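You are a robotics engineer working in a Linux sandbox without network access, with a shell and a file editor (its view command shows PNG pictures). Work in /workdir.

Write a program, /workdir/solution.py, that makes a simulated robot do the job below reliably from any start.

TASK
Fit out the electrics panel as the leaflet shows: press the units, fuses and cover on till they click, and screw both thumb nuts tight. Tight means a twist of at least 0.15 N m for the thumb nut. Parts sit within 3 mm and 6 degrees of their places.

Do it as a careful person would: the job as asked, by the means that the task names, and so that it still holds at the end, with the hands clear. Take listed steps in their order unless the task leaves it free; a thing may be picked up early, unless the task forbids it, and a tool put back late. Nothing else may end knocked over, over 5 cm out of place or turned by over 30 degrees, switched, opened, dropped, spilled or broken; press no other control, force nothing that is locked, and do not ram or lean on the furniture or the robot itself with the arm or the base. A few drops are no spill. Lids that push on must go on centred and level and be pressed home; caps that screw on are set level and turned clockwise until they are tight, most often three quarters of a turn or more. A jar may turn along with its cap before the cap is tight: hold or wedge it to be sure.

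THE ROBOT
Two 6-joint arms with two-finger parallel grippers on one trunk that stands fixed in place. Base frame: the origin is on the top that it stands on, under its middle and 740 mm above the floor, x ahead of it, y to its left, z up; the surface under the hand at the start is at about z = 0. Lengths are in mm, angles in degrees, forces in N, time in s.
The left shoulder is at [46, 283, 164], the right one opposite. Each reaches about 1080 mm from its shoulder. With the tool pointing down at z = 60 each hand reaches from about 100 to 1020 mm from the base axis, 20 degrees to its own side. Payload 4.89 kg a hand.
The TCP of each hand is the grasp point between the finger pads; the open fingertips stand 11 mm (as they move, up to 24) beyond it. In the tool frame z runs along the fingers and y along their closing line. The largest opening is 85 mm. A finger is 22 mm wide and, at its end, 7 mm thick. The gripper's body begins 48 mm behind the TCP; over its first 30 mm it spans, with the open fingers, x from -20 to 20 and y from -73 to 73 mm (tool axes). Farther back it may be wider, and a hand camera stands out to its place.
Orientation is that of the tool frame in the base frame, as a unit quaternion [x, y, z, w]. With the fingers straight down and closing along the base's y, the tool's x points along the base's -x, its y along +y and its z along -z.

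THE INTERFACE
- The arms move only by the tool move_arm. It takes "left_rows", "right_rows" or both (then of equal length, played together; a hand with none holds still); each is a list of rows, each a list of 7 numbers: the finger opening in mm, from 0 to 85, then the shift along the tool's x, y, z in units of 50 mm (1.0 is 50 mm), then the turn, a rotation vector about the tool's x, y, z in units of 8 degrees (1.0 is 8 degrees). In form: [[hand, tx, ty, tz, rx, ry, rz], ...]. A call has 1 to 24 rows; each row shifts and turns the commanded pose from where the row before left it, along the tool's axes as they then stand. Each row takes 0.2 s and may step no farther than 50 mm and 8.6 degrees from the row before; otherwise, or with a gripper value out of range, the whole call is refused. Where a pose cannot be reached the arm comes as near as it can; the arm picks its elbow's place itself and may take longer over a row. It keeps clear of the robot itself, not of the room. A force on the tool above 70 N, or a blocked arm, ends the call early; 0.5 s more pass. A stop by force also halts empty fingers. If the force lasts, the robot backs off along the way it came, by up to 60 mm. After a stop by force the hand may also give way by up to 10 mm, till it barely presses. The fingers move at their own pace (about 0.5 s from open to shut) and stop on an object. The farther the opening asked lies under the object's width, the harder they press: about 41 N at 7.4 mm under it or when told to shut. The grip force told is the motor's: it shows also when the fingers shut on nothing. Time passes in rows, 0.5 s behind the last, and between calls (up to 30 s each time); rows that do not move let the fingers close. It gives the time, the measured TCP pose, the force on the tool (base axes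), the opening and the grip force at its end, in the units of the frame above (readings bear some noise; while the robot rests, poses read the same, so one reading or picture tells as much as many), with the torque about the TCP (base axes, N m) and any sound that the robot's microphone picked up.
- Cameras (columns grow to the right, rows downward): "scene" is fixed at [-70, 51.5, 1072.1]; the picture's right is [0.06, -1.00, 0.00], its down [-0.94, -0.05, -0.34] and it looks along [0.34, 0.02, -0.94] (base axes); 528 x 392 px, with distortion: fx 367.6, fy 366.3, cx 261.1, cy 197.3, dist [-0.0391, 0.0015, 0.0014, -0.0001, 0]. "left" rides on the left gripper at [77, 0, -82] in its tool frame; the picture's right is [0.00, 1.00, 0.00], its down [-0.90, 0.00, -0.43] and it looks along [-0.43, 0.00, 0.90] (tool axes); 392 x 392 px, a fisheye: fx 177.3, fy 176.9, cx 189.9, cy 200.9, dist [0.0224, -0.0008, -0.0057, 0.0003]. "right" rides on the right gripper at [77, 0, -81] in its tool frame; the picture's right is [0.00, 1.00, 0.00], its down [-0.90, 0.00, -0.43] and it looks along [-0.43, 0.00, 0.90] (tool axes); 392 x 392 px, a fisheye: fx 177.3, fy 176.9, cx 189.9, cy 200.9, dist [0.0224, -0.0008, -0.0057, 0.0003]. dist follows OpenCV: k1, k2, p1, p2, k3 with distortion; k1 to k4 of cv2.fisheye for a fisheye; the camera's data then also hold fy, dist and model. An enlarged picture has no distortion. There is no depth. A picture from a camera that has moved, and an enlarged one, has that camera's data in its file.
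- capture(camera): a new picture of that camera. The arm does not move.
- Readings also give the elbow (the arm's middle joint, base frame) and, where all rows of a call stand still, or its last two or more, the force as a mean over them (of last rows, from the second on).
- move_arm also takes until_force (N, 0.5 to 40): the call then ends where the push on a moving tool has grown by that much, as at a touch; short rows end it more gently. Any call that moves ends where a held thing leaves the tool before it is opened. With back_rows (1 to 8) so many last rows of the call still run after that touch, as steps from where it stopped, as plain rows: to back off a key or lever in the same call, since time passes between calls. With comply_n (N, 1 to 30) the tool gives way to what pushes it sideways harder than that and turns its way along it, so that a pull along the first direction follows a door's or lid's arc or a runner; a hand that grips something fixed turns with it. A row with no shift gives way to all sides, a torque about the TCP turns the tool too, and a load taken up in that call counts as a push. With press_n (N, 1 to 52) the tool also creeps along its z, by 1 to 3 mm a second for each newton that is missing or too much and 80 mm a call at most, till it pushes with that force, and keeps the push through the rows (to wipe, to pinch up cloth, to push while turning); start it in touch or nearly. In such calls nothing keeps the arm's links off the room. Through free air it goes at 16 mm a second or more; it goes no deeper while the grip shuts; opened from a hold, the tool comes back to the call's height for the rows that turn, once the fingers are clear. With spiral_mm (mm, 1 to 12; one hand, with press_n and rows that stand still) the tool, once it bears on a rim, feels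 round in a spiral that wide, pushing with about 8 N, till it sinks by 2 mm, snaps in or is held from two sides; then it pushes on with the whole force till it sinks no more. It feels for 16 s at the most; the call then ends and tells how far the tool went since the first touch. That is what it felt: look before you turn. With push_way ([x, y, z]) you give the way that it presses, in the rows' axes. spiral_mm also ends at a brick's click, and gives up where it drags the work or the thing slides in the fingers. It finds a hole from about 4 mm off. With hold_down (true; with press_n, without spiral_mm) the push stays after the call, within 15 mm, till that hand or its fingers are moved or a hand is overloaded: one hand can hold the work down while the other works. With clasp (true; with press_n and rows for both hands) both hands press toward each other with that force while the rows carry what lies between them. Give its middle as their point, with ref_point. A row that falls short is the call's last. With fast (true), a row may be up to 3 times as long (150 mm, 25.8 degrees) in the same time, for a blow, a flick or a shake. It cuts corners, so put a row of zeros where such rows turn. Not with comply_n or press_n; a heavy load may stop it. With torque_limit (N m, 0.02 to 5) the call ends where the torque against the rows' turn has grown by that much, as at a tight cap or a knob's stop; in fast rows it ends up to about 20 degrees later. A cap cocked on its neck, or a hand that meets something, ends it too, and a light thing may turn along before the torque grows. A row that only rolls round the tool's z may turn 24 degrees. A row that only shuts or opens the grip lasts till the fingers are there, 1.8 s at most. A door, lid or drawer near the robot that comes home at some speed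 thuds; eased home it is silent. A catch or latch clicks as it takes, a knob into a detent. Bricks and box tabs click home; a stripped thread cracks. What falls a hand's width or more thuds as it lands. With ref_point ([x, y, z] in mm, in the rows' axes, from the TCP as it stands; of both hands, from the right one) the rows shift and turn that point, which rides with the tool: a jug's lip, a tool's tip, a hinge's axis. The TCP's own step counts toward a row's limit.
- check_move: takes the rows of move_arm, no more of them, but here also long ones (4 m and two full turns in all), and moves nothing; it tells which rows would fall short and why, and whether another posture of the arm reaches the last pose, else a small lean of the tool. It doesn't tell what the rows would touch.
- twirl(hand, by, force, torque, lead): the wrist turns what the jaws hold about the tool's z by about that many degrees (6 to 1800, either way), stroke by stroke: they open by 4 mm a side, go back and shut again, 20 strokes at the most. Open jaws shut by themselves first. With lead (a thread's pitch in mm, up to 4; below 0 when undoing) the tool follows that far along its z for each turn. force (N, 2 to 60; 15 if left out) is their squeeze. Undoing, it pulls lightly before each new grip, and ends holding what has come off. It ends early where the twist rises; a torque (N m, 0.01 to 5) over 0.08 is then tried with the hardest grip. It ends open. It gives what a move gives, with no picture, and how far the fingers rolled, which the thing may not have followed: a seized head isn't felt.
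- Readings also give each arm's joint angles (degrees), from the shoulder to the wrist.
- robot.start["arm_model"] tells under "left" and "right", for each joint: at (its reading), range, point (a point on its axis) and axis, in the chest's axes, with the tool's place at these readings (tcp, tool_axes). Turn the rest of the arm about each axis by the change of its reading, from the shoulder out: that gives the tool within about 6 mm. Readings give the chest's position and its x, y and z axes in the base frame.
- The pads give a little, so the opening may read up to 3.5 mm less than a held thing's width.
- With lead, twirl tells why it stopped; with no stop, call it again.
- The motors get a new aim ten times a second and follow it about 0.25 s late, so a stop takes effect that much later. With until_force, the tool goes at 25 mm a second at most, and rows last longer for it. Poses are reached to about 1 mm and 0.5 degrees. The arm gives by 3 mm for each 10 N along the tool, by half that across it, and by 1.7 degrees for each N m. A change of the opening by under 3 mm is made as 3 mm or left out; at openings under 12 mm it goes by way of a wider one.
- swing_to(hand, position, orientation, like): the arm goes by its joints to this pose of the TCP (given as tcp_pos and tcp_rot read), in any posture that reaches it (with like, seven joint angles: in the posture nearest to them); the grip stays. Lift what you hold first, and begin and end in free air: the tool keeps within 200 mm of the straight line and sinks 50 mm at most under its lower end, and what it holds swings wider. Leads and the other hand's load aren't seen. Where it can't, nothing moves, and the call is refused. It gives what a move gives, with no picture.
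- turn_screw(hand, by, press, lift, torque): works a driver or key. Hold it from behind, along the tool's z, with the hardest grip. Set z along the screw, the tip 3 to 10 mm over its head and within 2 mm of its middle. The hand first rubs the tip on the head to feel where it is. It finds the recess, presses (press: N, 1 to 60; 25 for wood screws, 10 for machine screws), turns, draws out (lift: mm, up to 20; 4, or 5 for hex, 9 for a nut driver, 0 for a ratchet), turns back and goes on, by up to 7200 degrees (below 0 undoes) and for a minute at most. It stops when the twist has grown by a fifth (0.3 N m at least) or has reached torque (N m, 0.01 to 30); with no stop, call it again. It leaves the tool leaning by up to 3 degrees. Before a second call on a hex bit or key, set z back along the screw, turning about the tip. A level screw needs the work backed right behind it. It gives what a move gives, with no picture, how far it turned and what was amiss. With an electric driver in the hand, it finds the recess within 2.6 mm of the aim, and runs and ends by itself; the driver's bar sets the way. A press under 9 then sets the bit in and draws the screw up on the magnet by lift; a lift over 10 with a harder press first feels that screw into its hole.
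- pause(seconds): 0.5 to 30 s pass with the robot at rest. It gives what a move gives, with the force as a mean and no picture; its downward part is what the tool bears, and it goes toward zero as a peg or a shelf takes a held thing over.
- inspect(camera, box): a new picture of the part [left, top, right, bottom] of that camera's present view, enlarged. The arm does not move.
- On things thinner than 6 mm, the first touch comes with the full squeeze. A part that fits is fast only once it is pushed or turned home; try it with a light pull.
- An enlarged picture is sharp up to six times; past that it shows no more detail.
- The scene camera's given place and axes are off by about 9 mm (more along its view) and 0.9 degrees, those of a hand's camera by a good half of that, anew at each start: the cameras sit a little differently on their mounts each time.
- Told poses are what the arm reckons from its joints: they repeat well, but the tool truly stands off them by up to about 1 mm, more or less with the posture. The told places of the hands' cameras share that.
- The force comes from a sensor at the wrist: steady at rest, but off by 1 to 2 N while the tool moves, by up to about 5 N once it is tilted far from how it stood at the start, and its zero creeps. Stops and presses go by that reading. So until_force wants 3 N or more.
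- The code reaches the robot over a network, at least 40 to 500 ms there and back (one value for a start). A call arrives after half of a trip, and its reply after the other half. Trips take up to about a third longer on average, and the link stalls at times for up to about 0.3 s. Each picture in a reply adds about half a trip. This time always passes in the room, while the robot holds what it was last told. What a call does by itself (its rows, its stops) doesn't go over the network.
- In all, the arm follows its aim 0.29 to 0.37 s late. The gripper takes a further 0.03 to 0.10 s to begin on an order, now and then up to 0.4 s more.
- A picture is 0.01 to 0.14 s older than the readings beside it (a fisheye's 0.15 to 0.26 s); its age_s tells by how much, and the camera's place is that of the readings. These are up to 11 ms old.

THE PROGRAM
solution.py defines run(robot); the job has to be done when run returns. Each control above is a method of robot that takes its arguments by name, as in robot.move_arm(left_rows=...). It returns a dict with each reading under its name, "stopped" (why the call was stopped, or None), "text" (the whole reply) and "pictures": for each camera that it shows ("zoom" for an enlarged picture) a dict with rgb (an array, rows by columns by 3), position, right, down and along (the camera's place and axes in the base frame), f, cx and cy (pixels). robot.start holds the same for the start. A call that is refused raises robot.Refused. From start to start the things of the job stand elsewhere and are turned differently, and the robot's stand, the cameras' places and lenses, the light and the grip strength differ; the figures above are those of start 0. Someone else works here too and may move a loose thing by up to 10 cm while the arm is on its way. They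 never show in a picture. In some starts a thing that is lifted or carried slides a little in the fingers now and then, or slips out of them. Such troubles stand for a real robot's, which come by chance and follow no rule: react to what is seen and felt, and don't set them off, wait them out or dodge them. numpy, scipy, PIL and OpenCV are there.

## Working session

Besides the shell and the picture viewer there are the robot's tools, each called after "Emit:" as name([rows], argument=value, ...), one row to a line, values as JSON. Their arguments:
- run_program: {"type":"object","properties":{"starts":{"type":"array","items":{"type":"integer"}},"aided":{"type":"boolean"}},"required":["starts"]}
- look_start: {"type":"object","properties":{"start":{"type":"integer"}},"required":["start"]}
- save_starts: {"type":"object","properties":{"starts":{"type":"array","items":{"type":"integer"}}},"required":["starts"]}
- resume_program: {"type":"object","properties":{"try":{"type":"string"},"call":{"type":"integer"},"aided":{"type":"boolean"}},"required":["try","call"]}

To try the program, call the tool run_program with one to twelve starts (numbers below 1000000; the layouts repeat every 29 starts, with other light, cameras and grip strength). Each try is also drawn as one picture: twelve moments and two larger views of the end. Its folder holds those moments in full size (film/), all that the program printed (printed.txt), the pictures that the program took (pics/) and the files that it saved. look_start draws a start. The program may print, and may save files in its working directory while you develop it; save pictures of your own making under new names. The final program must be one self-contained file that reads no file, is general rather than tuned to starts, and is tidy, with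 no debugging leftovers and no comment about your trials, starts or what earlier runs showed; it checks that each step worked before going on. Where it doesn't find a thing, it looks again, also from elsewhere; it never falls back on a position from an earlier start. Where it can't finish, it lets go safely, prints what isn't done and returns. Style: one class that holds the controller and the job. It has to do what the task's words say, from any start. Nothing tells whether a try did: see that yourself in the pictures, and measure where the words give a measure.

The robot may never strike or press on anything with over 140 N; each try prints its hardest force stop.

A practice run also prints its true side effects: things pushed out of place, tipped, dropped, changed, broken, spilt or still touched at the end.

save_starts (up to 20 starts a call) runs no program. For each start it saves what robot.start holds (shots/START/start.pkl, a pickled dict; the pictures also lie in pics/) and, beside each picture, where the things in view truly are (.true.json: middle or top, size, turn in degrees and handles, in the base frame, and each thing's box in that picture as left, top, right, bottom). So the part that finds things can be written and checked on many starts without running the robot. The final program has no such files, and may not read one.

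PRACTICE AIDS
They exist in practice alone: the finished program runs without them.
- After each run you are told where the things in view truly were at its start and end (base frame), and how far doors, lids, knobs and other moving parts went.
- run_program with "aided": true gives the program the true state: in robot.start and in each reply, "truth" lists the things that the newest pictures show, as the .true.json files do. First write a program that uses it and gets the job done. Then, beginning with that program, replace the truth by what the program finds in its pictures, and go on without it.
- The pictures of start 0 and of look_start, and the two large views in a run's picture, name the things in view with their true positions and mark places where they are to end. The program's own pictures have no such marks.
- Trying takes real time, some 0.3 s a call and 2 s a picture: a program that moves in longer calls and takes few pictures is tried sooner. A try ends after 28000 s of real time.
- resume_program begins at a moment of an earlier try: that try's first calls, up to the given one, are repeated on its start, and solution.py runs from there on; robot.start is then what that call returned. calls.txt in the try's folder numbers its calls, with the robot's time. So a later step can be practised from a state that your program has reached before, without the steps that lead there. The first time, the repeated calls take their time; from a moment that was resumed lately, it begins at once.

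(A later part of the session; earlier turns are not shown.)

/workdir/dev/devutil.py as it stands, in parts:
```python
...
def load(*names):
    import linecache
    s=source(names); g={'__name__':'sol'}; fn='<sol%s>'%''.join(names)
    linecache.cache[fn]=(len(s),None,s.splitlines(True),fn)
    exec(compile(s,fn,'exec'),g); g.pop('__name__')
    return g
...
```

Emit:
run_program(starts=[320,321,322,323,324,325,326])

```text
start 320: the program ran to its end; ended at 2165 s after 932 calls; force stops 0; side effects: none; picture: runs/077_start320/film.png
truly, at the start (base frame, mm): bike battery middle [476.0, 347.0, 58.0], turned -16.0 degrees; battery clamp bar middle [348.0, 317.0, 26.0], turned -90.0 degrees; thumb nut middle [174.0, 57.0, 7.0], turned 81.0 degrees; thumb nut middle [234.0, 170.0, 19.0], turned -23.0 degrees; red blade fuse middle [276.0, 412.0, 15.0], turned 130.0 degrees; blue blade fuse middle [174.0, 230.0, 3.0], turned -9.0 degrees; yellow blade fuse middle [226.0, 130.0, 15.0], turned -115.0 degrees; green blade fuse middle [136.0, 317.0, 3.0], turned 159.0 degrees; fuse cover middle [203.0, -144.0, 25.0], turned -9.0 degrees; ignition unit middle [398.0, -176.0, 38.0], turned -81.0 degrees; finned regulator middle [494.0, -256.0, 25.0], turned 171.0 degrees; starter relay middle [332.0, -212.0, 26.0], turned 151.0 degrees; flasher can middle [329.0, -307.0, 27.0], turned 39.0 degrees; electrics leaflet middle [627.0, 58.0, 133.0], turned -91.0 degrees; electrics panel middle [363.0, 55.0, 76.0], turned -90.0 degrees; blue work shirt middle [381.0, 588.0, 48.0], its own corners (two of the hem, then the upper outer ends) [[368.0, 682.0, 8.0], [401.0, 579.0, 6.0], [247.0, 661.0, 16.0], [437.0, 661.0, 5.0]], the middle of its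 top edge [353.0, 475.0, 8.0], 12% lying open
truly, at the end (base frame, mm): bike battery middle [412.0, 109.0, 77.0], turned -90.0 degrees; battery clamp bar middle [412.0, 110.0, 121.0], turned -90.0 degrees; thumb nut middle [413.0, 39.0, 132.0], turned 2.0 degrees; thumb nut middle [413.0, 181.0, 132.0], turned -26.0 degrees; red blade fuse middle [315.0, 163.0, 49.0], turned -90.0 degrees; blue blade fuse middle [315.0, 139.0, 49.0], turned 90.0 degrees; yellow blade fuse middle [315.0, 115.0, 49.0], turned 90.0 degrees; fuse cover middle [315.0, 127.0, 51.0], turned -90.0 degrees; ignition unit middle [421.0, -30.0, 61.0], turned -90.0 degrees; finned regulator middle [367.0, -30.0, 57.0], turned 90.0 degrees; starter relay middle [311.0, 15.0, 54.0], turned -90.0 degrees; flasher can middle [311.0, -50.0, 57.0], turned 90.0 degrees; blue work shirt middle [381.0, 588.0, 48.0], its own corners (two of the hem, then the upper outer ends) [[368.0, 682.0, 8.0], [401.0, 579.0, 6.0], [247.0, 661.0, 16.0], [437.0, 661.0, 5.0]], the middle of its top edge [353.0, 475.0, 8.0], 12% lying open; orange washing basket middle [359.0, 579.0, 43.0], turned -87.0 degrees
flasher: it was not made out from close by
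relay: it was not made out from close by
relay: it was not made out from close by
The panel is fitted out.

start 321: the program ran to its end; ended at 1793 s after 824 calls; force stops 0; side effects: none; picture: runs/077_start321/film.png
truly, at the start (base frame, mm): bike battery middle [439.0, 243.0, 58.0], turned -19.0 degrees; battery clamp bar middle [348.0, 217.0, 26.0], turned -90.0 degrees; thumb nut middle [147.0, 325.0, 7.0], turned 61.0 degrees; thumb nut middle [203.0, -110.0, 19.0], turned 67.0 degrees; red blade fuse middle [149.0, 69.0, 3.0], turned -141.0 degrees; blue blade fuse middle [289.0, 187.0, 15.0], turned 15.0 degrees; yellow blade fuse middle [179.0, 300.0, 8.0], turned -171.0 degrees; green blade fuse middle [297.0, 154.0, 15.0], turned -76.0 degrees; fuse cover middle [155.0, -246.0, 20.0], turned -177.0 degrees; ignition unit middle [467.0, -237.0, 38.0], turned 71.0 degrees; finned regulator middle [340.0, -326.0, 25.0], turned 172.0 degrees; starter relay middle [311.0, -245.0, 26.0], turned 36.0 degrees; flasher can middle [342.0, -395.0, 27.0], turned 87.0 degrees; electrics leaflet middle [625.0, -55.0, 133.0], turned -90.0 degrees; electrics panel middle [363.0, -45.0, 76.0], turned -90.0 degrees; electrics board middle [343.0, -45.0, 11.0], turned -90.0 degrees
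truly, at the end (base frame, mm): bike battery middle [413.0, 9.0, 77.0], turned -90.0 degrees; battery clamp bar middle [412.0, 10.0, 121.0], turned -90.0 degrees; thumb nut middle [413.0, -61.0, 132.0], turned -89.0 degrees; thumb nut middle [413.0, 81.0, 132.0], turned -121.0 degrees; red blade fuse middle [315.0, 63.0, 49.0], turned -90.0 degrees; blue blade fuse middle [315.0, 39.0, 49.0], turned -89.0 degrees; yellow blade fuse middle [314.0, 15.0, 49.0], turned -90.0 degrees; green blade fuse middle [314.0, -9.0, 49.0], turned -90.0 degrees; fuse cover middle [315.0, 27.0, 51.0], turned -90.0 degrees; ignition unit middle [421.0, -130.0, 61.0], turned -90.0 degrees; finned regulator middle [367.0, -130.0, 57.0], turned -90.0 degrees; starter relay middle [311.0, -85.0, 54.0], turned 90.0 degrees; flasher can middle [311.0, -150.0, 57.0], turned -90.0 degrees; blue work shirt middle [341.0, 490.0, 48.0], its own corners (two of the hem, then the upper outer ends) [[338.0, 584.0, 8.0], [360.0, 478.0, 6.0], [216.0, 577.0, 16.0], [405.0, 555.0, 5.0]], the middle of its top edge [301.0, 380.0, 8.0], 12% lying open; orange washing basket middle [318.0, 483.0, 43.0], turned -94.0 degrees
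yellow fuse: it was not made out from close by
The panel is fitted out.

start 322: the program ran to its end; ended at 1935 s after 865 calls; force stops 0; side effects: none; picture: runs/077_start322/film.png
truly, at the start (base frame, mm): bike battery middle [434.0, 143.0, 58.0], turned 134.0 degrees; battery clamp bar middle [348.0, 117.0, 26.0], turned -90.0 degrees; thumb nut middle [248.0, 237.0, 11.0], turned -174.0 degrees; thumb nut middle [142.0, 236.0, 7.0], turned -25.0 degrees; red blade fuse middle [226.0, -34.0, 15.0], turned 29.0 degrees; blue blade fuse middle [290.0, 139.0, 15.0], turned -23.0 degrees; yellow blade fuse middle [217.0, -199.0, 15.0], turned 91.0 degrees; green blade fuse middle [166.0, 91.0, 3.0], turned -85.0 degrees; fuse cover middle [233.0, -410.0, 25.0], turned -90.0 degrees; ignition unit middle [438.0, -370.0, 39.0], turned -90.0 degrees; finned regulator middle [514.0, -437.0, 21.0], turned 153.0 degrees; starter relay middle [377.0, -397.0, 26.0], turned -91.0 degrees; flasher can middle [349.0, -509.0, 27.0], turned -163.0 degrees; electrics leaflet middle [617.0, -162.0, 133.0], turned -90.0 degrees; electrics panel middle [363.0, -145.0, 76.0], turned -90.0 degrees; electrics board middle [343.0, -145.0, 11.0], turned -90.0 degrees
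truly, at the end (base frame, mm): bike battery middle [414.0, -90.0, 77.0], turned -90.0 degrees; battery clamp bar middle [413.0, -90.0, 121.0], turned -90.0 degrees; thumb nut middle [413.0, -161.0, 132.0], turned -74.0 degrees; thumb nut middle [413.0, -19.0, 132.0], turned 99.0 degrees; red blade fuse middle [315.0, -37.0, 49.0], turned -90.0 degrees; blue blade fuse middle [316.0, -61.0, 49.0], turned -90.0 degrees; yellow blade fuse middle [315.0, -85.0, 49.0], turned 90.0 degrees; green blade fuse middle [315.0, -109.0, 49.0], turned 90.0 degrees; fuse cover middle [315.0, -73.0, 51.0], turned -90.0 degrees; ignition unit middle [421.0, -230.0, 61.0], turned 91.0 degrees; finned regulator middle [367.0, -230.0, 57.0], turned -90.0 degrees; starter relay middle [311.0, -185.0, 54.0], turned 90.0 degrees; flasher can middle [311.0, -250.0, 57.0], turned 90.0 degrees; blue work shirt middle [372.0, 390.0, 48.0], its own corners (two of the hem, then the upper outer ends) [[358.0, 483.0, 8.0], [392.0, 380.0, 6.0], [237.0, 461.0, 16.0], [428.0, 463.0, 5.0]], the middle of its top edge [346.0, 277.0, 8.0], 12% lying open; orange washing basket middle [350.0, 380.0, 43.0], turned -87.0 degrees
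The panel is fitted out.

start 323: the program ran to its end; ended at 1965 s after 988 calls; force stops 0; side effects: none; picture: runs/077_start323/film.png
truly, at the start (base frame, mm): bike battery middle [441.0, 261.0, 58.0], turned 146.0 degrees; battery clamp bar middle [348.0, 217.0, 26.0], turned -90.0 degrees; thumb nut middle [205.0, 125.0, 19.0], turned -116.0 degrees; thumb nut middle [128.0, 186.0, 7.0], turned -16.0 degrees; red blade fuse middle [243.0, 59.0, 15.0], turned -40.0 degrees; blue blade fuse middle [217.0, -33.0, 15.0], turned 9.0 degrees; yellow blade fuse middle [310.0, 353.0, 3.0], turned -126.0 degrees; green blade fuse middle [131.0, 221.0, 3.0], turned -107.0 degrees; fuse cover middle [233.0, -310.0, 25.0], turned -90.0 degrees; ignition unit middle [485.0, -291.0, 24.0], turned 172.0 degrees; finned regulator middle [516.0, -389.0, 20.0], turned -12.0 degrees; starter relay middle [348.0, -307.0, 26.0], turned 71.0 degrees; flasher can middle [377.0, -451.0, 22.0], turned -76.0 degrees; electrics leaflet middle [626.0, -37.0, 133.0], turned -92.0 degrees; blue work shirt middle [374.0, 490.0, 48.0], its own corners (two of the hem, then the upper outer ends) [[365.0, 584.0, 8.0], [393.0, 480.0, 6.0], [243.0, 569.0, 16.0], [434.0, 560.0, 5.0]], the middle of its top edge [341.0, 379.0, 8.0], 12% lying open; orange washing basket middle [351.0, 482.0, 43.0], turned -90.0 degrees
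truly, at the end (base frame, mm): bike battery middle [412.0, 10.0, 77.0], turned -90.0 degrees; battery clamp bar middle [413.0, 10.0, 121.0], turned 90.0 degrees; thumb nut middle [413.0, 81.0, 132.0], turned 114.0 degrees; thumb nut middle [413.0, -61.0, 132.0], turned 48.0 degrees; red blade fuse middle [315.0, 63.0, 49.0], turned 90.0 degrees; blue blade fuse middle [315.0, 39.0, 49.0], turned -90.0 degrees; yellow blade fuse middle [315.0, 15.0, 49.0], turned -90.0 degrees; fuse cover middle [315.0, 27.0, 51.0], turned 90.0 degrees; ignition unit middle [421.0, -130.0, 61.0], turned -90.0 degrees; finned regulator middle [367.0, -130.0, 57.0], turned -90.0 degrees; starter relay middle [311.0, -85.0, 54.0], turned 0.0 degrees; flasher can middle [311.0, -150.0, 57.0], turned 90.0 degrees; blue work shirt middle [374.0, 491.0, 48.0], its own corners (two of the hem, then the upper outer ends) [[366.0, 585.0, 8.0], [393.0, 480.0, 6.0], [243.0, 570.0, 16.0], [434.0, 561.0, 5.0]], the middle of its top edge [341.0, 379.0, 8.0], 12% lying open; orange washing basket middle [352.0, 483.0, 43.0], turned -90.0 degrees
flasher: the right hand falls short
yellow fuse: the left hand was stopped in row 10 (left hand): the held thing left the tool; the commanded pose is now the measured one
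green fuse: the left hand was stopped in row 23 (left hand): the held thing left the tool; the commanded pose is now the measured one
The panel is fitted out.

start 324: the program ran to its end; ended at 2198 s after 1052 calls; force stops 0; side effects: none; picture: runs/077_start324/film.png
truly, at the start (base frame, mm): bike battery middle [473.0, 344.0, 58.0], turned -164.0 degrees; battery clamp bar middle [348.0, 317.0, 26.0], turned -90.0 degrees; thumb nut middle [163.0, 68.0, 7.0], turned 171.0 degrees; thumb nut middle [260.0, 361.0, 19.0], turned -5.0 degrees; red blade fuse middle [214.0, 130.0, 15.0], turned 170.0 degrees; blue blade fuse middle [124.0, 273.0, 3.0], turned -107.0 degrees; yellow blade fuse middle [220.0, 89.0, 15.0], turned 53.0 degrees; green blade fuse middle [163.0, 0.0, 3.0], turned 115.0 degrees; fuse cover middle [142.0, -113.0, 19.0], turned 177.0 degrees; ignition unit middle [508.0, -148.0, 21.0], turned -90.0 degrees; finned regulator middle [521.0, -255.0, 18.0], turned -67.0 degrees; starter relay middle [393.0, -166.0, 26.0], turned 50.0 degrees; flasher can middle [457.0, -444.0, 15.0], turned -90.0 degrees; electrics leaflet middle [619.0, 44.0, 133.0], turned -88.0 degrees; blue work shirt middle [385.0, 565.0, 48.0], its own corners (two of the hem, then the upper outer ends) [[376.0, 659.0, 8.0], [404.0, 554.0, 6.0], [253.0, 643.0, 16.0], [444.0, 635.0, 5.0]], the middle of its top edge [353.0, 453.0, 8.0], 12% lying open; orange washing basket middle [362.0, 556.0, 43.0], turned -90.0 degrees
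truly, at the end (base frame, mm): bike battery middle [413.0, 110.0, 77.0], turned -91.0 degrees; battery clamp bar middle [413.0, 110.0, 121.0], turned 90.0 degrees; thumb nut middle [413.0, 39.0, 132.0], turned -90.0 degrees; thumb nut middle [413.0, 181.0, 132.0], turned -143.0 degrees; fuse cover middle [315.0, 127.0, 51.0], turned -90.0 degrees; ignition unit middle [421.0, -30.0, 61.0], turned -90.0 degrees; finned regulator middle [367.0, -30.0, 57.0], turned -89.0 degrees; starter relay middle [311.0, 15.0, 54.0], turned 90.0 degrees; flasher can middle [311.0, -50.0, 57.0], turned -91.0 degrees; blue work shirt middle [385.0, 565.0, 48.0], its own corners (two of the hem, then the upper outer ends) [[376.0, 659.0, 8.0], [404.0, 554.0, 6.0], [253.0, 643.0, 16.0], [444.0, 635.0, 5.0]], the middle of its top edge [353.0, 453.0, 8.0], 12% lying open; orange washing basket middle [362.0, 556.0, 43.0], turned -90.0 degrees
blue fuse: it is no longer where it was
blue fuse: it was not made out from close by
blue fuse: it was not made out from close by
The panel is fitted out.

start 325: the program ran to its end; ended at 1719 s after 714 calls; force stops 0; side effects: none; picture: runs/077_start325/film.png
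truly, at the start (base frame, mm): bike battery middle [486.0, 226.0, 58.0], turned 159.0 degrees; battery clamp bar middle [348.0, 217.0, 26.0], turned -90.0 degrees; thumb nut middle [167.0, 213.0, 7.0], turned 24.0 degrees; thumb nut middle [152.0, 6.0, 7.0], turned -135.0 degrees; red blade fuse middle [159.0, -67.0, 3.0], turned -15.0 degrees; blue blade fuse middle [217.0, 42.0, 15.0], turned -36.0 degrees; yellow blade fuse middle [240.0, 90.0, 15.0], turned 130.0 degrees; green blade fuse middle [141.0, 335.0, 3.0], turned 89.0 degrees; fuse cover middle [233.0, -310.0, 25.0], turned -90.0 degrees; ignition unit middle [481.0, -265.0, 24.0], turned 97.0 degrees; finned regulator middle [409.0, -368.0, 34.0], turned 170.0 degrees; starter relay middle [376.0, -237.0, 26.0], turned 49.0 degrees; flasher can middle [611.0, -334.0, 15.0], turned 18.0 degrees; electrics leaflet middle [618.0, -45.0, 133.0], turned -90.0 degrees; electrics panel middle [363.0, -45.0, 76.0], turned -90.0 degrees; electrics board middle [343.0, -45.0, 11.0], turned -90.0 degrees
truly, at the end (base frame, mm): bike battery middle [412.0, 11.0, 77.0], turned -90.0 degrees; battery clamp bar middle [412.0, 10.0, 121.0], turned -90.0 degrees; thumb nut middle [413.0, 81.0, 132.0], turned -115.0 degrees; thumb nut middle [413.0, -61.0, 132.0], turned 115.0 degrees; red blade fuse middle [315.0, 63.0, 49.0], turned -90.0 degrees; blue blade fuse middle [315.0, 39.0, 49.0], turned 90.0 degrees; yellow blade fuse middle [315.0, 15.0, 49.0], turned 90.0 degrees; green blade fuse middle [315.0, -9.0, 49.0], turned -90.0 degrees; fuse cover middle [315.0, 27.0, 51.0], turned -90.0 degrees; ignition unit middle [421.0, -130.0, 61.0], turned -90.0 degrees; finned regulator middle [367.0, -130.0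, 57.0], turned -90.0 degrees; starter relay middle [311.0, -85.0, 54.0], turned -90.0 degrees; flasher can middle [311.0, -150.0, 57.0], turned 90.0 degrees; blue work shirt middle [338.0, 498.0, 48.0], its own corners (two of the hem, then the upper outer ends) [[326.0, 592.0, 8.0], [358.0, 489.0, 6.0], [205.0, 573.0, 16.0], [396.0, 570.0, 5.0]], the middle of its top edge [310.0, 386.0, 8.0], 12% lying open; orange washing basket middle [316.0, 489.0, 43.0], turned -88.0 degrees
The panel is fitted out.

start 326: the program ran to its end; ended at 2088 s after 1004 calls; force stops 0; side effects: none; picture: runs/077_start326/film.png
truly, at the start (base frame, mm): bike battery middle [446.0, 296.0, 58.0], turned 37.0 degrees; battery clamp bar middle [348.0, 267.0, 26.0], turned -90.0 degrees; thumb nut middle [179.0, 367.0, 11.0], turned -98.0 degrees; thumb nut middle [158.0, 272.0, 7.0], turned -111.0 degrees; red blade fuse middle [138.0, 211.0, 3.0], turned 140.0 degrees; blue blade fuse middle [250.0, 187.0, 15.0], turned -156.0 degrees; yellow blade fuse middle [242.0, 51.0, 15.0], turned -42.0 degrees; green blade fuse middle [175.0, -5.0, 3.0], turned -36.0 degrees; fuse cover middle [176.0, -148.0, 23.0], turned 19.0 degrees; ignition unit middle [393.0, -245.0, 24.0], turned 104.0 degrees; finned regulator middle [432.0, -377.0, 21.0], turned 132.0 degrees; starter relay middle [469.0, -220.0, 26.0], turned -66.0 degrees; flasher can middle [334.0, -347.0, 29.0], turned -90.0 degrees; electrics leaflet middle [625.0, -30.0, 133.0], turned -88.0 degrees; electrics panel middle [363.0, 5.0, 76.0], turned -90.0 degrees; electrics board middle [343.0, 5.0, 11.0], turned -90.0 degrees
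truly, at the end (base frame, mm): bike battery middle [414.0, 60.0, 77.0], turned -90.0 degrees; battery clamp bar middle [413.0, 61.0, 121.0], turned -90.0 degrees; thumb nut middle [413.0, 131.0, 132.0], turned 91.0 degrees; thumb nut middle [413.0, -11.0, 132.0], turned 75.0 degrees; red blade fuse middle [315.0, 113.0, 49.0], turned 90.0 degrees; blue blade fuse middle [315.0, 89.0, 49.0], turned 90.0 degrees; yellow blade fuse middle [315.0, 65.0, 49.0], turned 90.0 degrees; green blade fuse middle [315.0, 41.0, 49.0], turned -90.0 degrees; fuse cover middle [315.0, 77.0, 51.0], turned 90.0 degrees; ignition unit middle [421.0, -80.0, 61.0], turned 91.0 degrees; finned regulator middle [367.0, -80.0, 57.0], turned -90.0 degrees; starter relay middle [311.0, -35.0, 54.0], turned -89.0 degrees; flasher can middle [311.0, -100.0, 57.0], turned -90.0 degrees; blue work shirt middle [330.0, 541.0, 48.0], its own corners (two of the hem, then the upper outer ends) [[315.0, 635.0, 8.0], [350.0, 532.0, 6.0], [194.0, 612.0, 16.0], [385.0, 615.0, 5.0]], the middle of its top edge [304.0, 428.0, 8.0], 12% lying open; orange washing basket middle [308.0, 532.0, 43.0], turned -86.0 degrees
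cover: the left hand was stopped in row 6 (left hand): the held thing left the tool; the commanded pose is now the measured one
thumb nut: it was not made out from close by
thumb nut: it was not made out from close by
The panel is fitted out.
```

```bash
cd /workdir; for s in 320 321 322 323 324 325 326; do echo "== $s"; grep -h "STOP\|GUARD" runs/077_start$s/log.txt | cut -c1-150; done; cat > dev/fusepics.py <<'EOF'
import sys,glob,json,cv2,numpy as np
# for each try: the latest picture that looks at the fuse block from close by before the cover is on (by colour count)
tiles=[]
for run in sys.argv[1:]:
  for d in sorted(glob.glob(f'/workdir/runs/{run}_start*')):
    best=(0,None,None)
    for f in sorted(glob.glob(d+'/pics/*_zoom.png'),key=lambda f:int(f.split('/')[-1][:-9]))[60:]:
        p=json.load(open(f[:-4]+'.json')); p=p.get('camera',p) if 'f' not in p else p
        pos,al=np.array(p['position']),np.array(p['along'])
        hit=pos+al*(50-pos[2])/al[2]
        if not(285<hit[0]<345) or pos[2]>230: continue
        im=cv2.imread(f); h=cv2.cvtColor(im,cv2.COLOR_BGR2HSV); ok=(h[...,1]>130)&(h[...,2]>70); H=h[...,0]
        n=min(((H>m)&(H<M)&ok).mean() for m,M in ((20,35),(50,85),(100,125)))
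        n=min(n,(((H<6)|(H>172))&ok).mean())
        if n>best[0]: best=(n,f,im)
    if best[1]:
        t=cv2.resize(best[2],(330,330)); cv2.putText(t,d[-3:]+' '+best[1].split('/')[-1][:-9],(4,18),0,0.6,(0,255,255),2); tiles.append(t)
while len(tiles)%5: tiles.append(np.zeros((330,330,3),np.uint8))
cv2.imwrite('/tmp/a.png',np.vstack([np.hstack(tiles[i:i+5]) for i in range(0,len(tiles),5)]))
EOF
python dev/fusepics.py 073 074 077
```

```text
== 320
== 321
== 322
== 323
[521 893s] STOP stopped in row 10 (left hand): the held thing left the tool; the commanded pose is now the measured one [] thud ['advance', 'hand_over
[652 1110s] STOP stopped in row 23 (left hand): the held thing left the tool; the commanded pose is now the measured one [] thud ['advance', 'hand_ove
== 324
== 325
== 326
[631 1054s] STOP stopped in row 6 (left hand): the held thing left the tool; the commanded pose is now the measured one [] thud ['insert', 'bring', 'g
```

View /tmp/a.png

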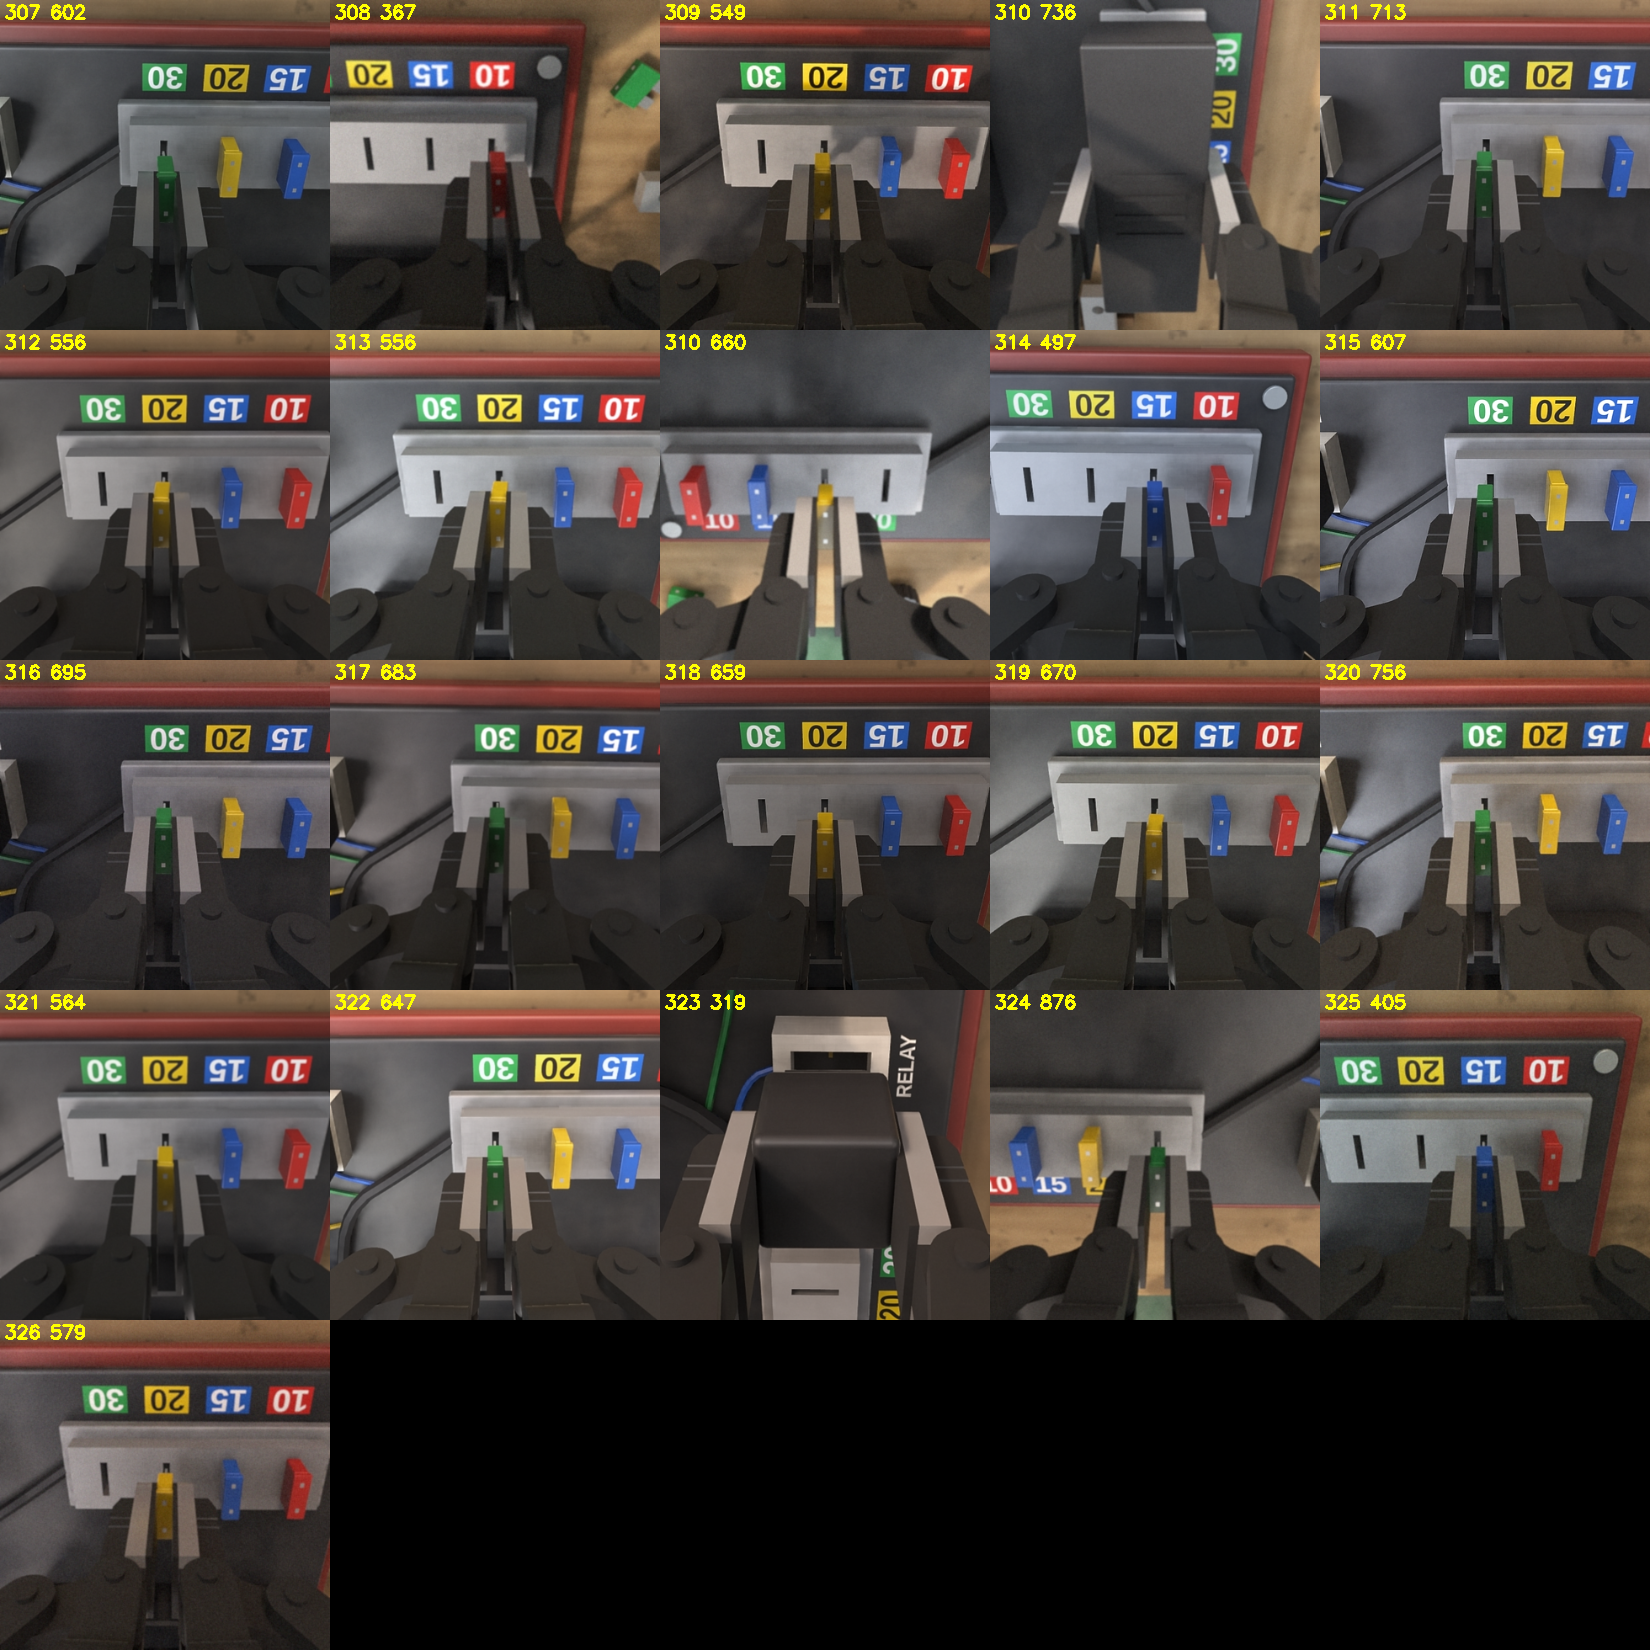

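Emit:
run_program(starts=[327,328,329,330,331,332,333])

```text
start 327: the program ran to its end; ended at 1881 s after 844 calls; force stops 0; side effects: none; picture: runs/078_start327/film.png
truly, at the start (base frame, mm): bike battery middle [467.0, 304.0, 58.0], turned 23.0 degrees; battery clamp bar middle [348.0, 217.0, 26.0], turned -90.0 degrees; thumb nut middle [295.0, 342.0, 7.0], turned 169.0 degrees; thumb nut middle [165.0, 250.0, 7.0], turned 95.0 degrees; red blade fuse middle [178.0, -57.0, 3.0], turned -67.0 degrees; blue blade fuse middle [138.0, 247.0, 3.0], turned -76.0 degrees; yellow blade fuse middle [255.0, 319.0, 15.0], turned 98.0 degrees; green blade fuse middle [270.0, 197.0, 15.0], turned 140.0 degrees; fuse cover middle [233.0, -310.0, 25.0], turned -90.0 degrees; ignition unit middle [465.0, -304.0, 38.0], turned -46.0 degrees; finned regulator middle [433.0, -414.0, 25.0], turned 139.0 degrees; starter relay middle [343.0, -270.0, 32.0], turned -90.0 degrees; flasher can middle [389.0, -316.0, 27.0], turned 49.0 degrees; electrics leaflet middle [620.0, -29.0, 133.0], turned -91.0 degrees; electrics panel middle [363.0, -45.0, 76.0], turned -90.0 degrees; blue work shirt middle [364.0, 497.0, 48.0], its own corners (two of the hem, then the upper outer ends) [[355.0, 592.0, 8.0], [384.0, 487.0, 6.0], [233.0, 575.0, 16.0], [423.0, 568.0, 5.0]], the middle of its top edge [333.0, 385.0, 8.0], 12% lying open
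truly, at the end (base frame, mm): bike battery middle [413.0, 10.0, 77.0], turned -90.0 degrees; battery clamp bar middle [412.0, 10.0, 121.0], turned 90.0 degrees; thumb nut middle [413.0, -61.0, 132.0], turned 78.0 degrees; thumb nut middle [413.0, 81.0, 132.0], turned -110.0 degrees; fuse cover middle [315.0, 27.0, 51.0], turned 90.0 degrees; ignition unit middle [421.0, -130.0, 61.0], turned -90.0 degrees; finned regulator middle [367.0, -130.0, 57.0], turned 90.0 degrees; starter relay middle [311.0, -85.0, 54.0], turned -180.0 degrees; flasher can middle [311.0, -150.0, 57.0], turned -90.0 degrees; blue work shirt middle [364.0, 497.0, 48.0], its own corners (two of the hem, then the upper outer ends) [[355.0, 592.0, 8.0], [384.0, 487.0, 6.0], [233.0, 575.0, 16.0], [423.0, 568.0, 5.0]], the middle of its top edge [333.0, 385.0, 8.0], 12% lying open; orange washing basket middle [342.0, 489.0, 43.0], turned -89.0 degrees
The panel is fitted out.

start 328: the program ran to its end; ended at 2026 s after 908 calls; force stops 0; side effects: none; picture: runs/078_start328/film.png
truly, at the start (base frame, mm): bike battery middle [429.0, 243.0, 58.0], turned -176.0 degrees; battery clamp bar middle [298.0, 217.0, 26.0], turned -90.0 degrees; thumb nut middle [185.0, 31.0, 19.0], turned 13.0 degrees; thumb nut middle [180.0, 320.0, 19.0], turned 81.0 degrees; red blade fuse middle [126.0, 200.0, 3.0], turned 7.0 degrees; blue blade fuse middle [209.0, 232.0, 15.0], turned 14.0 degrees; yellow blade fuse middle [82.0, 9.0, 3.0], turned -173.0 degrees; green blade fuse middle [149.0, 35.0, 15.0], turned -10.0 degrees; fuse cover middle [230.0, -227.0, 25.0], turned -8.0 degrees; ignition unit middle [437.0, -245.0, 24.0], turned 2.0 degrees; finned regulator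 middle [461.0, -342.0, 21.0], turned -135.0 degrees; starter relay middle [338.0, -292.0, 26.0], turned -29.0 degrees; flasher can middle [331.0, -385.0, 27.0], turned -67.0 degrees; electrics leaflet middle [576.0, -14.0, 133.0], turned -92.0 degrees; electrics panel middle [313.0, -45.0, 76.0], turned -90.0 degrees; electrics board middle [293.0, -45.0, 11.0], turned -90.0 degrees
truly, at the end (base frame, mm): bike battery middle [363.0, 11.0, 77.0], turned -90.0 degrees; battery clamp bar middle [363.0, 11.0, 121.0], turned -90.0 degrees; thumb nut middle [363.0, 81.0, 132.0], turned 89.0 degrees; thumb nut middle [363.0, -61.0, 132.0], turned -35.0 degrees; blue blade fuse middle [265.0, 39.0, 49.0], turned 90.0 degrees; fuse cover middle [265.0, 27.0, 51.0], turned 90.0 degrees; ignition unit middle [371.0, -130.0, 61.0], turned -90.0 degrees; finned regulator middle [317.0, -130.0, 57.0], turned -90.0 degrees; starter relay middle [261.0, -85.0, 54.0], turned 180.0 degrees; flasher can middle [261.0, -150.0, 57.0], turned -90.0 degrees; blue work shirt middle [375.0, 494.0, 48.0], its own corners (two of the hem, then the upper outer ends) [[364.0, 588.0, 8.0], [395.0, 484.0, 6.0], [242.0, 570.0, 16.0], [433.0, 566.0, 5.0]], the middle of its top edge [345.0, 382.0, 8.0], 12% lying open; orange washing basket middle [353.0, 486.0, 43.0], turned -88.0 degrees
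flasher: there is no clear way for the right hand
The panel is fitted out.

start 329: the program ran to its end; ended at 1958 s after 867 calls; force stops 0; side effects: none; picture: runs/078_start329/film.png
truly, at the start (base frame, mm): bike battery middle [473.0, 216.0, 58.0], turned -102.0 degrees; battery clamp bar middle [348.0, 217.0, 26.0], turned -90.0 degrees; thumb nut middle [276.0, 161.0, 19.0], turned -135.0 degrees; thumb nut middle [139.0, 248.0, 7.0], turned 177.0 degrees; red blade fuse middle [146.0, 59.0, 3.0], turned -99.0 degrees; blue blade fuse middle [164.0, 355.0, 3.0], turned 60.0 degrees; yellow blade fuse middle [235.0, -59.0, 15.0], turned -26.0 degrees; green blade fuse middle [155.0, -119.0, 3.0], turned -77.0 degrees; fuse cover middle [203.0, -215.0, 25.0], turned 110.0 degrees; ignition unit middle [483.0, -284.0, 24.0], turned 93.0 degrees; finned regulator middle [463.0, -405.0, 25.0], turned -146.0 degrees; starter relay middle [361.0, -308.0, 26.0], turned 15.0 degrees; flasher can middle [305.0, -447.0, 15.0], turned -103.0 degrees; electrics leaflet middle [620.0, -34.0, 133.0], turned -90.0 degrees; electrics panel middle [363.0, -45.0, 76.0], turned -90.0 degrees; electrics board middle [343.0, -45.0, 11.0], turned -90.0 degrees
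truly, at the end (base frame, mm): bike battery middle [414.0, 9.0, 77.0], turned -90.0 degrees; battery clamp bar middle [413.0, 10.0, 121.0], turned -90.0 degrees; thumb nut middle [413.0, 81.0, 132.0], turned 128.0 degrees; thumb nut middle [413.0, -61.0, 132.0], turned -88.0 degrees; blue blade fuse middle [315.0, 39.0, 49.0], turned -90.0 degrees; yellow blade fuse middle [315.0, 15.0, 49.0], turned -90.0 degrees; green blade fuse middle [315.0, -9.0, 49.0], turned -90.0 degrees; fuse cover middle [315.0, 27.0, 51.0], turned -90.0 degrees; ignition unit middle [421.0, -130.0, 61.0], turned 90.0 degrees; finned regulator middle [367.0, -130.0, 57.0], turned 90.0 degrees; starter relay middle [311.0, -85.0, 54.0], turned 0.0 degrees; flasher can middle [311.0, -150.0, 57.0], turned -90.0 degrees; blue work shirt middle [379.0, 478.0, 48.0], its own corners (two of the hem, then the upper outer ends) [[369.0, 572.0, 8.0], [399.0, 468.0, 6.0], [248.0, 556.0, 16.0], [438.0, 548.0, 5.0]], the middle of its top edge [348.0, 366.0, 8.0], 12% lying open; orange washing basket middle [357.0, 469.0, 43.0], turned -89.0 degrees
ignition unit: it did not go in
ignition unit: it did not go in
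ignition unit: the left hand was stopped in row 11 (left hand): the held thing left the tool; the commanded pose is now the measured one
flasher: there is no clear way for the right hand
The panel is fitted out.

start 330: the program ran to its end; ended at 1863 s after 825 calls; force stops 0; side effects: none; picture: runs/078_start330/film.png
truly, at the start (base frame, mm): bike battery middle [496.0, 267.0, 58.0], turned -125.0 degrees; battery clamp bar middle [348.0, 217.0, 26.0], turned -90.0 degrees; thumb nut middle [169.0, 287.0, 7.0], turned 127.0 degrees; thumb nut middle [208.0, 337.0, 7.0], turned -117.0 degrees; red blade fuse middle [219.0, -20.0, 15.0], turned 128.0 degrees; blue blade fuse middle [250.0, 317.0, 15.0], turned 88.0 degrees; yellow blade fuse middle [247.0, 42.0, 15.0], turned -165.0 degrees; green blade fuse middle [226.0, 97.0, 15.0], turned 157.0 degrees; fuse cover middle [233.0, -310.0, 25.0], turned -90.0 degrees; ignition unit middle [466.0, -219.0, 24.0], turned 68.0 degrees; finned regulator middle [385.0, -346.0, 25.0], turned -49.0 degrees; starter relay middle [334.0, -222.0, 26.0], turned 132.0 degrees; flasher can middle [483.0, -477.0, 15.0], turned 127.0 degrees; electrics leaflet middle [618.0, -45.0, 133.0], turned -90.0 degrees; electrics panel middle [363.0, -45.0, 76.0], turned -90.0 degrees; electrics board middle [343.0, -45.0, 11.0], turned -90.0 degrees
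truly, at the end (base frame, mm): bike battery middle [414.0, 9.0, 77.0], turned -90.0 degrees; battery clamp bar middle [413.0, 10.0, 121.0], turned 90.0 degrees; thumb nut middle [413.0, -61.0, 132.0], turned 93.0 degrees; thumb nut middle [413.0, 81.0, 132.0], turned 32.0 degrees; red blade fuse middle [315.0, 63.0, 49.0], turned -90.0 degrees; blue blade fuse middle [315.0, 39.0, 49.0], turned 90.0 degrees; yellow blade fuse middle [315.0, 15.0, 49.0], turned -90.0 degrees; green blade fuse middle [315.0, -9.0, 49.0], turned -90.0 degrees; fuse cover middle [315.0, 27.0, 51.0], turned 90.0 degrees; ignition unit middle [421.0, -130.0, 61.0], turned -90.0 degrees; finned regulator middle [367.0, -130.0, 57.0], turned 90.0 degrees; starter relay middle [311.0, -85.0, 54.0], turned 90.0 degrees; flasher can middle [311.0, -150.0, 57.0], turned -90.0 degrees; blue work shirt middle [341.0, 498.0, 48.0], its own corners (two of the hem, then the upper outer ends) [[333.0, 592.0, 8.0], [361.0, 487.0, 6.0], [211.0, 577.0, 16.0], [401.0, 568.0, 5.0]], the middle of its top edge [309.0, 386.0, 8.0], 12% lying open; orange washing basket middle [319.0, 490.0, 43.0], turned -90.0 degrees
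The panel is fitted out.

start 331: the program ran to its end; ended at 2135 s after 884 calls; force stops 0; side effects: none; picture: runs/078_start331/film.png
truly, at the start (base frame, mm): bike battery middle [512.0, 281.0, 56.0], turned -142.0 degrees; battery clamp bar middle [348.0, 267.0, 26.0], turned -90.0 degrees; thumb nut middle [282.0, 196.0, 19.0], turned 88.0 degrees; thumb nut middle [138.0, 264.0, 7.0], turned 79.0 degrees; red blade fuse middle [106.0, 156.0, 3.0], turned -156.0 degrees; blue blade fuse middle [178.0, 381.0, 3.0], turned 54.0 degrees; yellow blade fuse middle [174.0, 419.0, 3.0], turned 130.0 degrees; green blade fuse middle [190.0, 46.0, 15.0], turned 175.0 degrees; fuse cover middle [233.0, -260.0, 25.0], turned -90.0 degrees; ignition unit middle [494.0, -189.0, 24.0], turned -88.0 degrees; finned regulator middle [507.0, -306.0, 22.0], turned 100.0 degrees; starter relay middle [392.0, -267.0, 26.0], turned 4.0 degrees; flasher can middle [389.0, -340.0, 27.0], turned 68.0 degrees; electrics leaflet middle [618.0, 5.0, 133.0], turned -90.0 degrees; blue work shirt middle [424.0, 517.0, 48.0], its own corners (two of the hem, then the upper outer ends) [[419.0, 611.0, 8.0], [443.0, 506.0, 6.0], [296.0, 600.0, 16.0], [486.0, 584.0, 5.0]], the middle of its top edge [388.0, 407.0, 8.0], 12% lying open; orange washing basket middle [401.0, 509.0, 43.0], turned -92.0 degrees
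truly, at the end (base frame, mm): bike battery middle [414.0, 61.0, 77.0], turned -90.0 degrees; battery clamp bar middle [413.0, 60.0, 121.0], turned -91.0 degrees; thumb nut middle [413.0, 131.0, 132.0], turned -67.0 degrees; thumb nut middle [413.0, -11.0, 132.0], turned -132.0 degrees; blue blade fuse middle [315.0, 89.0, 49.0], turned 90.0 degrees; yellow blade fuse middle [315.0, 65.0, 49.0], turned 90.0 degrees; green blade fuse middle [315.0, 41.0, 49.0], turned 90.0 degrees; fuse cover middle [315.0, 77.0, 51.0], turned -90.0 degrees; ignition unit middle [421.0, -80.0, 61.0], turned -90.0 degrees; finned regulator middle [367.0, -80.0, 57.0], turned -90.0 degrees; starter relay middle [311.0, -35.0, 54.0], turned 0.0 degrees; flasher can middle [311.0, -100.0, 57.0], turned -90.0 degrees; blue work shirt middle [425.0, 521.0, 48.0], its own corners (two of the hem, then the upper outer ends) [[423.0, 616.0, 8.0], [444.0, 510.0, 6.0], [299.0, 608.0, 16.0], [489.0, 588.0, 5.0]], the middle of its top edge [386.0, 412.0, 8.0], 12% lying open; orange washing basket middle [403.0, 515.0, 43.0], turned -93.0 degrees
yellow fuse: it was not made out from close by
The panel is fitted out.

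start 332: the program ran to its end; ended at 2189 s after 914 calls; force stops 0; side effects: none; picture: runs/078_start332/film.png
truly, at the start (base frame, mm): bike battery middle [463.0, 365.0, 58.0], turned 120.0 degrees; battery clamp bar middle [348.0, 317.0, 26.0], turned -90.0 degrees; thumb nut middle [283.0, 242.0, 19.0], turned 167.0 degrees; thumb nut middle [192.0, 254.0, 19.0], turned -145.0 degrees; red blade fuse middle [161.0, 42.0, 3.0], turned -16.0 degrees; yellow blade fuse middle [214.0, 200.0, 15.0], turned 175.0 degrees; green blade fuse middle [239.0, 411.0, 15.0], turned -20.0 degrees; fuse cover middle [233.0, -210.0, 25.0], turned -90.0 degrees; ignition unit middle [482.0, -148.0, 24.0], turned -91.0 degrees; finned regulator middle [366.0, -304.0, 25.0], turned -145.0 degrees; starter relay middle [299.0, -126.0, 26.0], turned 74.0 degrees; flasher can middle [379.0, -230.0, 27.0], turned 134.0 degrees; electrics leaflet middle [629.0, 66.0, 133.0], turned -89.0 degrees; electrics panel middle [363.0, 55.0, 76.0], turned -90.0 degrees; electrics board middle [343.0, 55.0, 11.0], turned -90.0 degrees; blue work shirt middle [351.0, 593.0, 48.0], its own corners (two of the hem, then the upper outer ends) [[342.0, 687.0, 8.0], [370.0, 582.0, 6.0], [220.0, 672.0, 16.0], [411.0, 663.0, 5.0]], the middle of its top edge [318.0, 482.0, 8.0], 12% lying open
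truly, at the end (base frame, mm): bike battery middle [414.0, 109.0, 78.0], turned -90.0 degrees; battery clamp bar middle [413.0, 110.0, 121.0], turned 90.0 degrees; thumb nut middle [413.0, 181.0, 132.0], turned -8.0 degrees; thumb nut middle [413.0, 39.0, 132.0], turned 179.0 degrees; fuse cover middle [315.0, 127.0, 51.0], turned -90.0 degrees; ignition unit middle [421.0, -30.0, 61.0], turned 90.0 degrees; finned regulator middle [367.0, -30.0, 57.0], turned -91.0 degrees; starter relay middle [311.0, 15.0, 54.0], turned 90.0 degrees; flasher can middle [311.0, -50.0, 57.0], turned -90.0 degrees; blue work shirt middle [351.0, 593.0, 48.0], its own corners (two of the hem, then the upper outer ends) [[342.0, 687.0, 8.0], [370.0, 582.0, 6.0], [220.0, 672.0, 16.0], [411.0, 663.0, 5.0]], the middle of its top edge [318.0, 482.0, 8.0], 12% lying open; orange washing basket middle [328.0, 585.0, 43.0], turned -90.0 degrees
green fuse: the right hand was stopped in row 10 (right hand): the held thing left the tool; the commanded pose is now the measured one
clamp bar: it did not go in
The panel is fitted out.

start 333: the program ran to its end; ended at 2610 s after 1166 calls; force stops 0; side effects: none; picture: runs/078_start333/film.png
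truly, at the start (base frame, mm): bike battery middle [441.0, 276.0, 58.0], turned 84.0 degrees; battery clamp bar middle [348.0, 217.0, 26.0], turned -90.0 degrees; thumb nut middle [217.0, 69.0, 19.0], turned 28.0 degrees; thumb nut middle [204.0, 335.0, 10.0], turned 19.0 degrees; red blade fuse middle [142.0, 293.0, 3.0], turned -151.0 degrees; blue blade fuse middle [158.0, 368.0, 3.0], turned 75.0 degrees; yellow blade fuse middle [221.0, -131.0, 15.0], turned 39.0 degrees; green blade fuse middle [131.0, 49.0, 3.0], turned 118.0 degrees; fuse cover middle [128.0, -201.0, 13.0], turned -54.0 degrees; ignition unit middle [481.0, -312.0, 24.0], turned 166.0 degrees; finned regulator middle [357.0, -435.0, 18.0], turned 170.0 degrees; starter relay middle [368.0, -302.0, 26.0], turned 7.0 degrees; flasher can middle [374.0, -368.0, 27.0], turned -103.0 degrees; electrics leaflet middle [633.0, 13.0, 133.0], turned -90.0 degrees; electrics panel middle [363.0, -45.0, 76.0], turned -90.0 degrees; electrics board middle [343.0, -45.0, 11.0], turned -90.0 degrees
truly, at the end (base frame, mm): bike battery middle [414.0, 10.0, 77.0], turned -90.0 degrees; battery clamp bar middle [413.0, 9.0, 121.0], turned 90.0 degrees; thumb nut middle [413.0, 81.0, 132.0], turned -139.0 degrees; thumb nut middle [413.0, -61.0, 132.0], turned -74.0 degrees; yellow blade fuse middle [315.0, 15.0, 49.0], turned -90.0 degrees; fuse cover middle [315.0, 27.0, 51.0], turned 90.0 degrees; ignition unit middle [421.0, -130.0, 61.0], turned 90.0 degrees; finned regulator middle [367.0, -130.0, 57.0], turned -90.0 degrees; starter relay middle [311.0, -85.0, 54.0], turned -90.0 degrees; flasher can middle [311.0, -150.0, 57.0], turned 90.0 degrees; blue work shirt middle [351.0, 493.0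, 48.0], its own corners (two of the hem, then the upper outer ends) [[342.0, 587.0, 8.0], [370.0, 482.0, 6.0], [220.0, 572.0, 16.0], [411.0, 563.0, 5.0]], the middle of its top edge [318.0, 382.0, 8.0], 12% lying open; orange washing basket middle [328.0, 485.0, 43.0], turned -90.0 degrees
flasher: the right hand was stopped in row 5 (right hand): the held thing left the tool; the commanded pose is now the measured one
yellow fuse: the right hand was stopped in row 11 (right hand): the held thing left the tool; the commanded pose is now the measured one
yellow fuse: it was not made out from close by
battery: it did not go in
The panel is fitted out.
```

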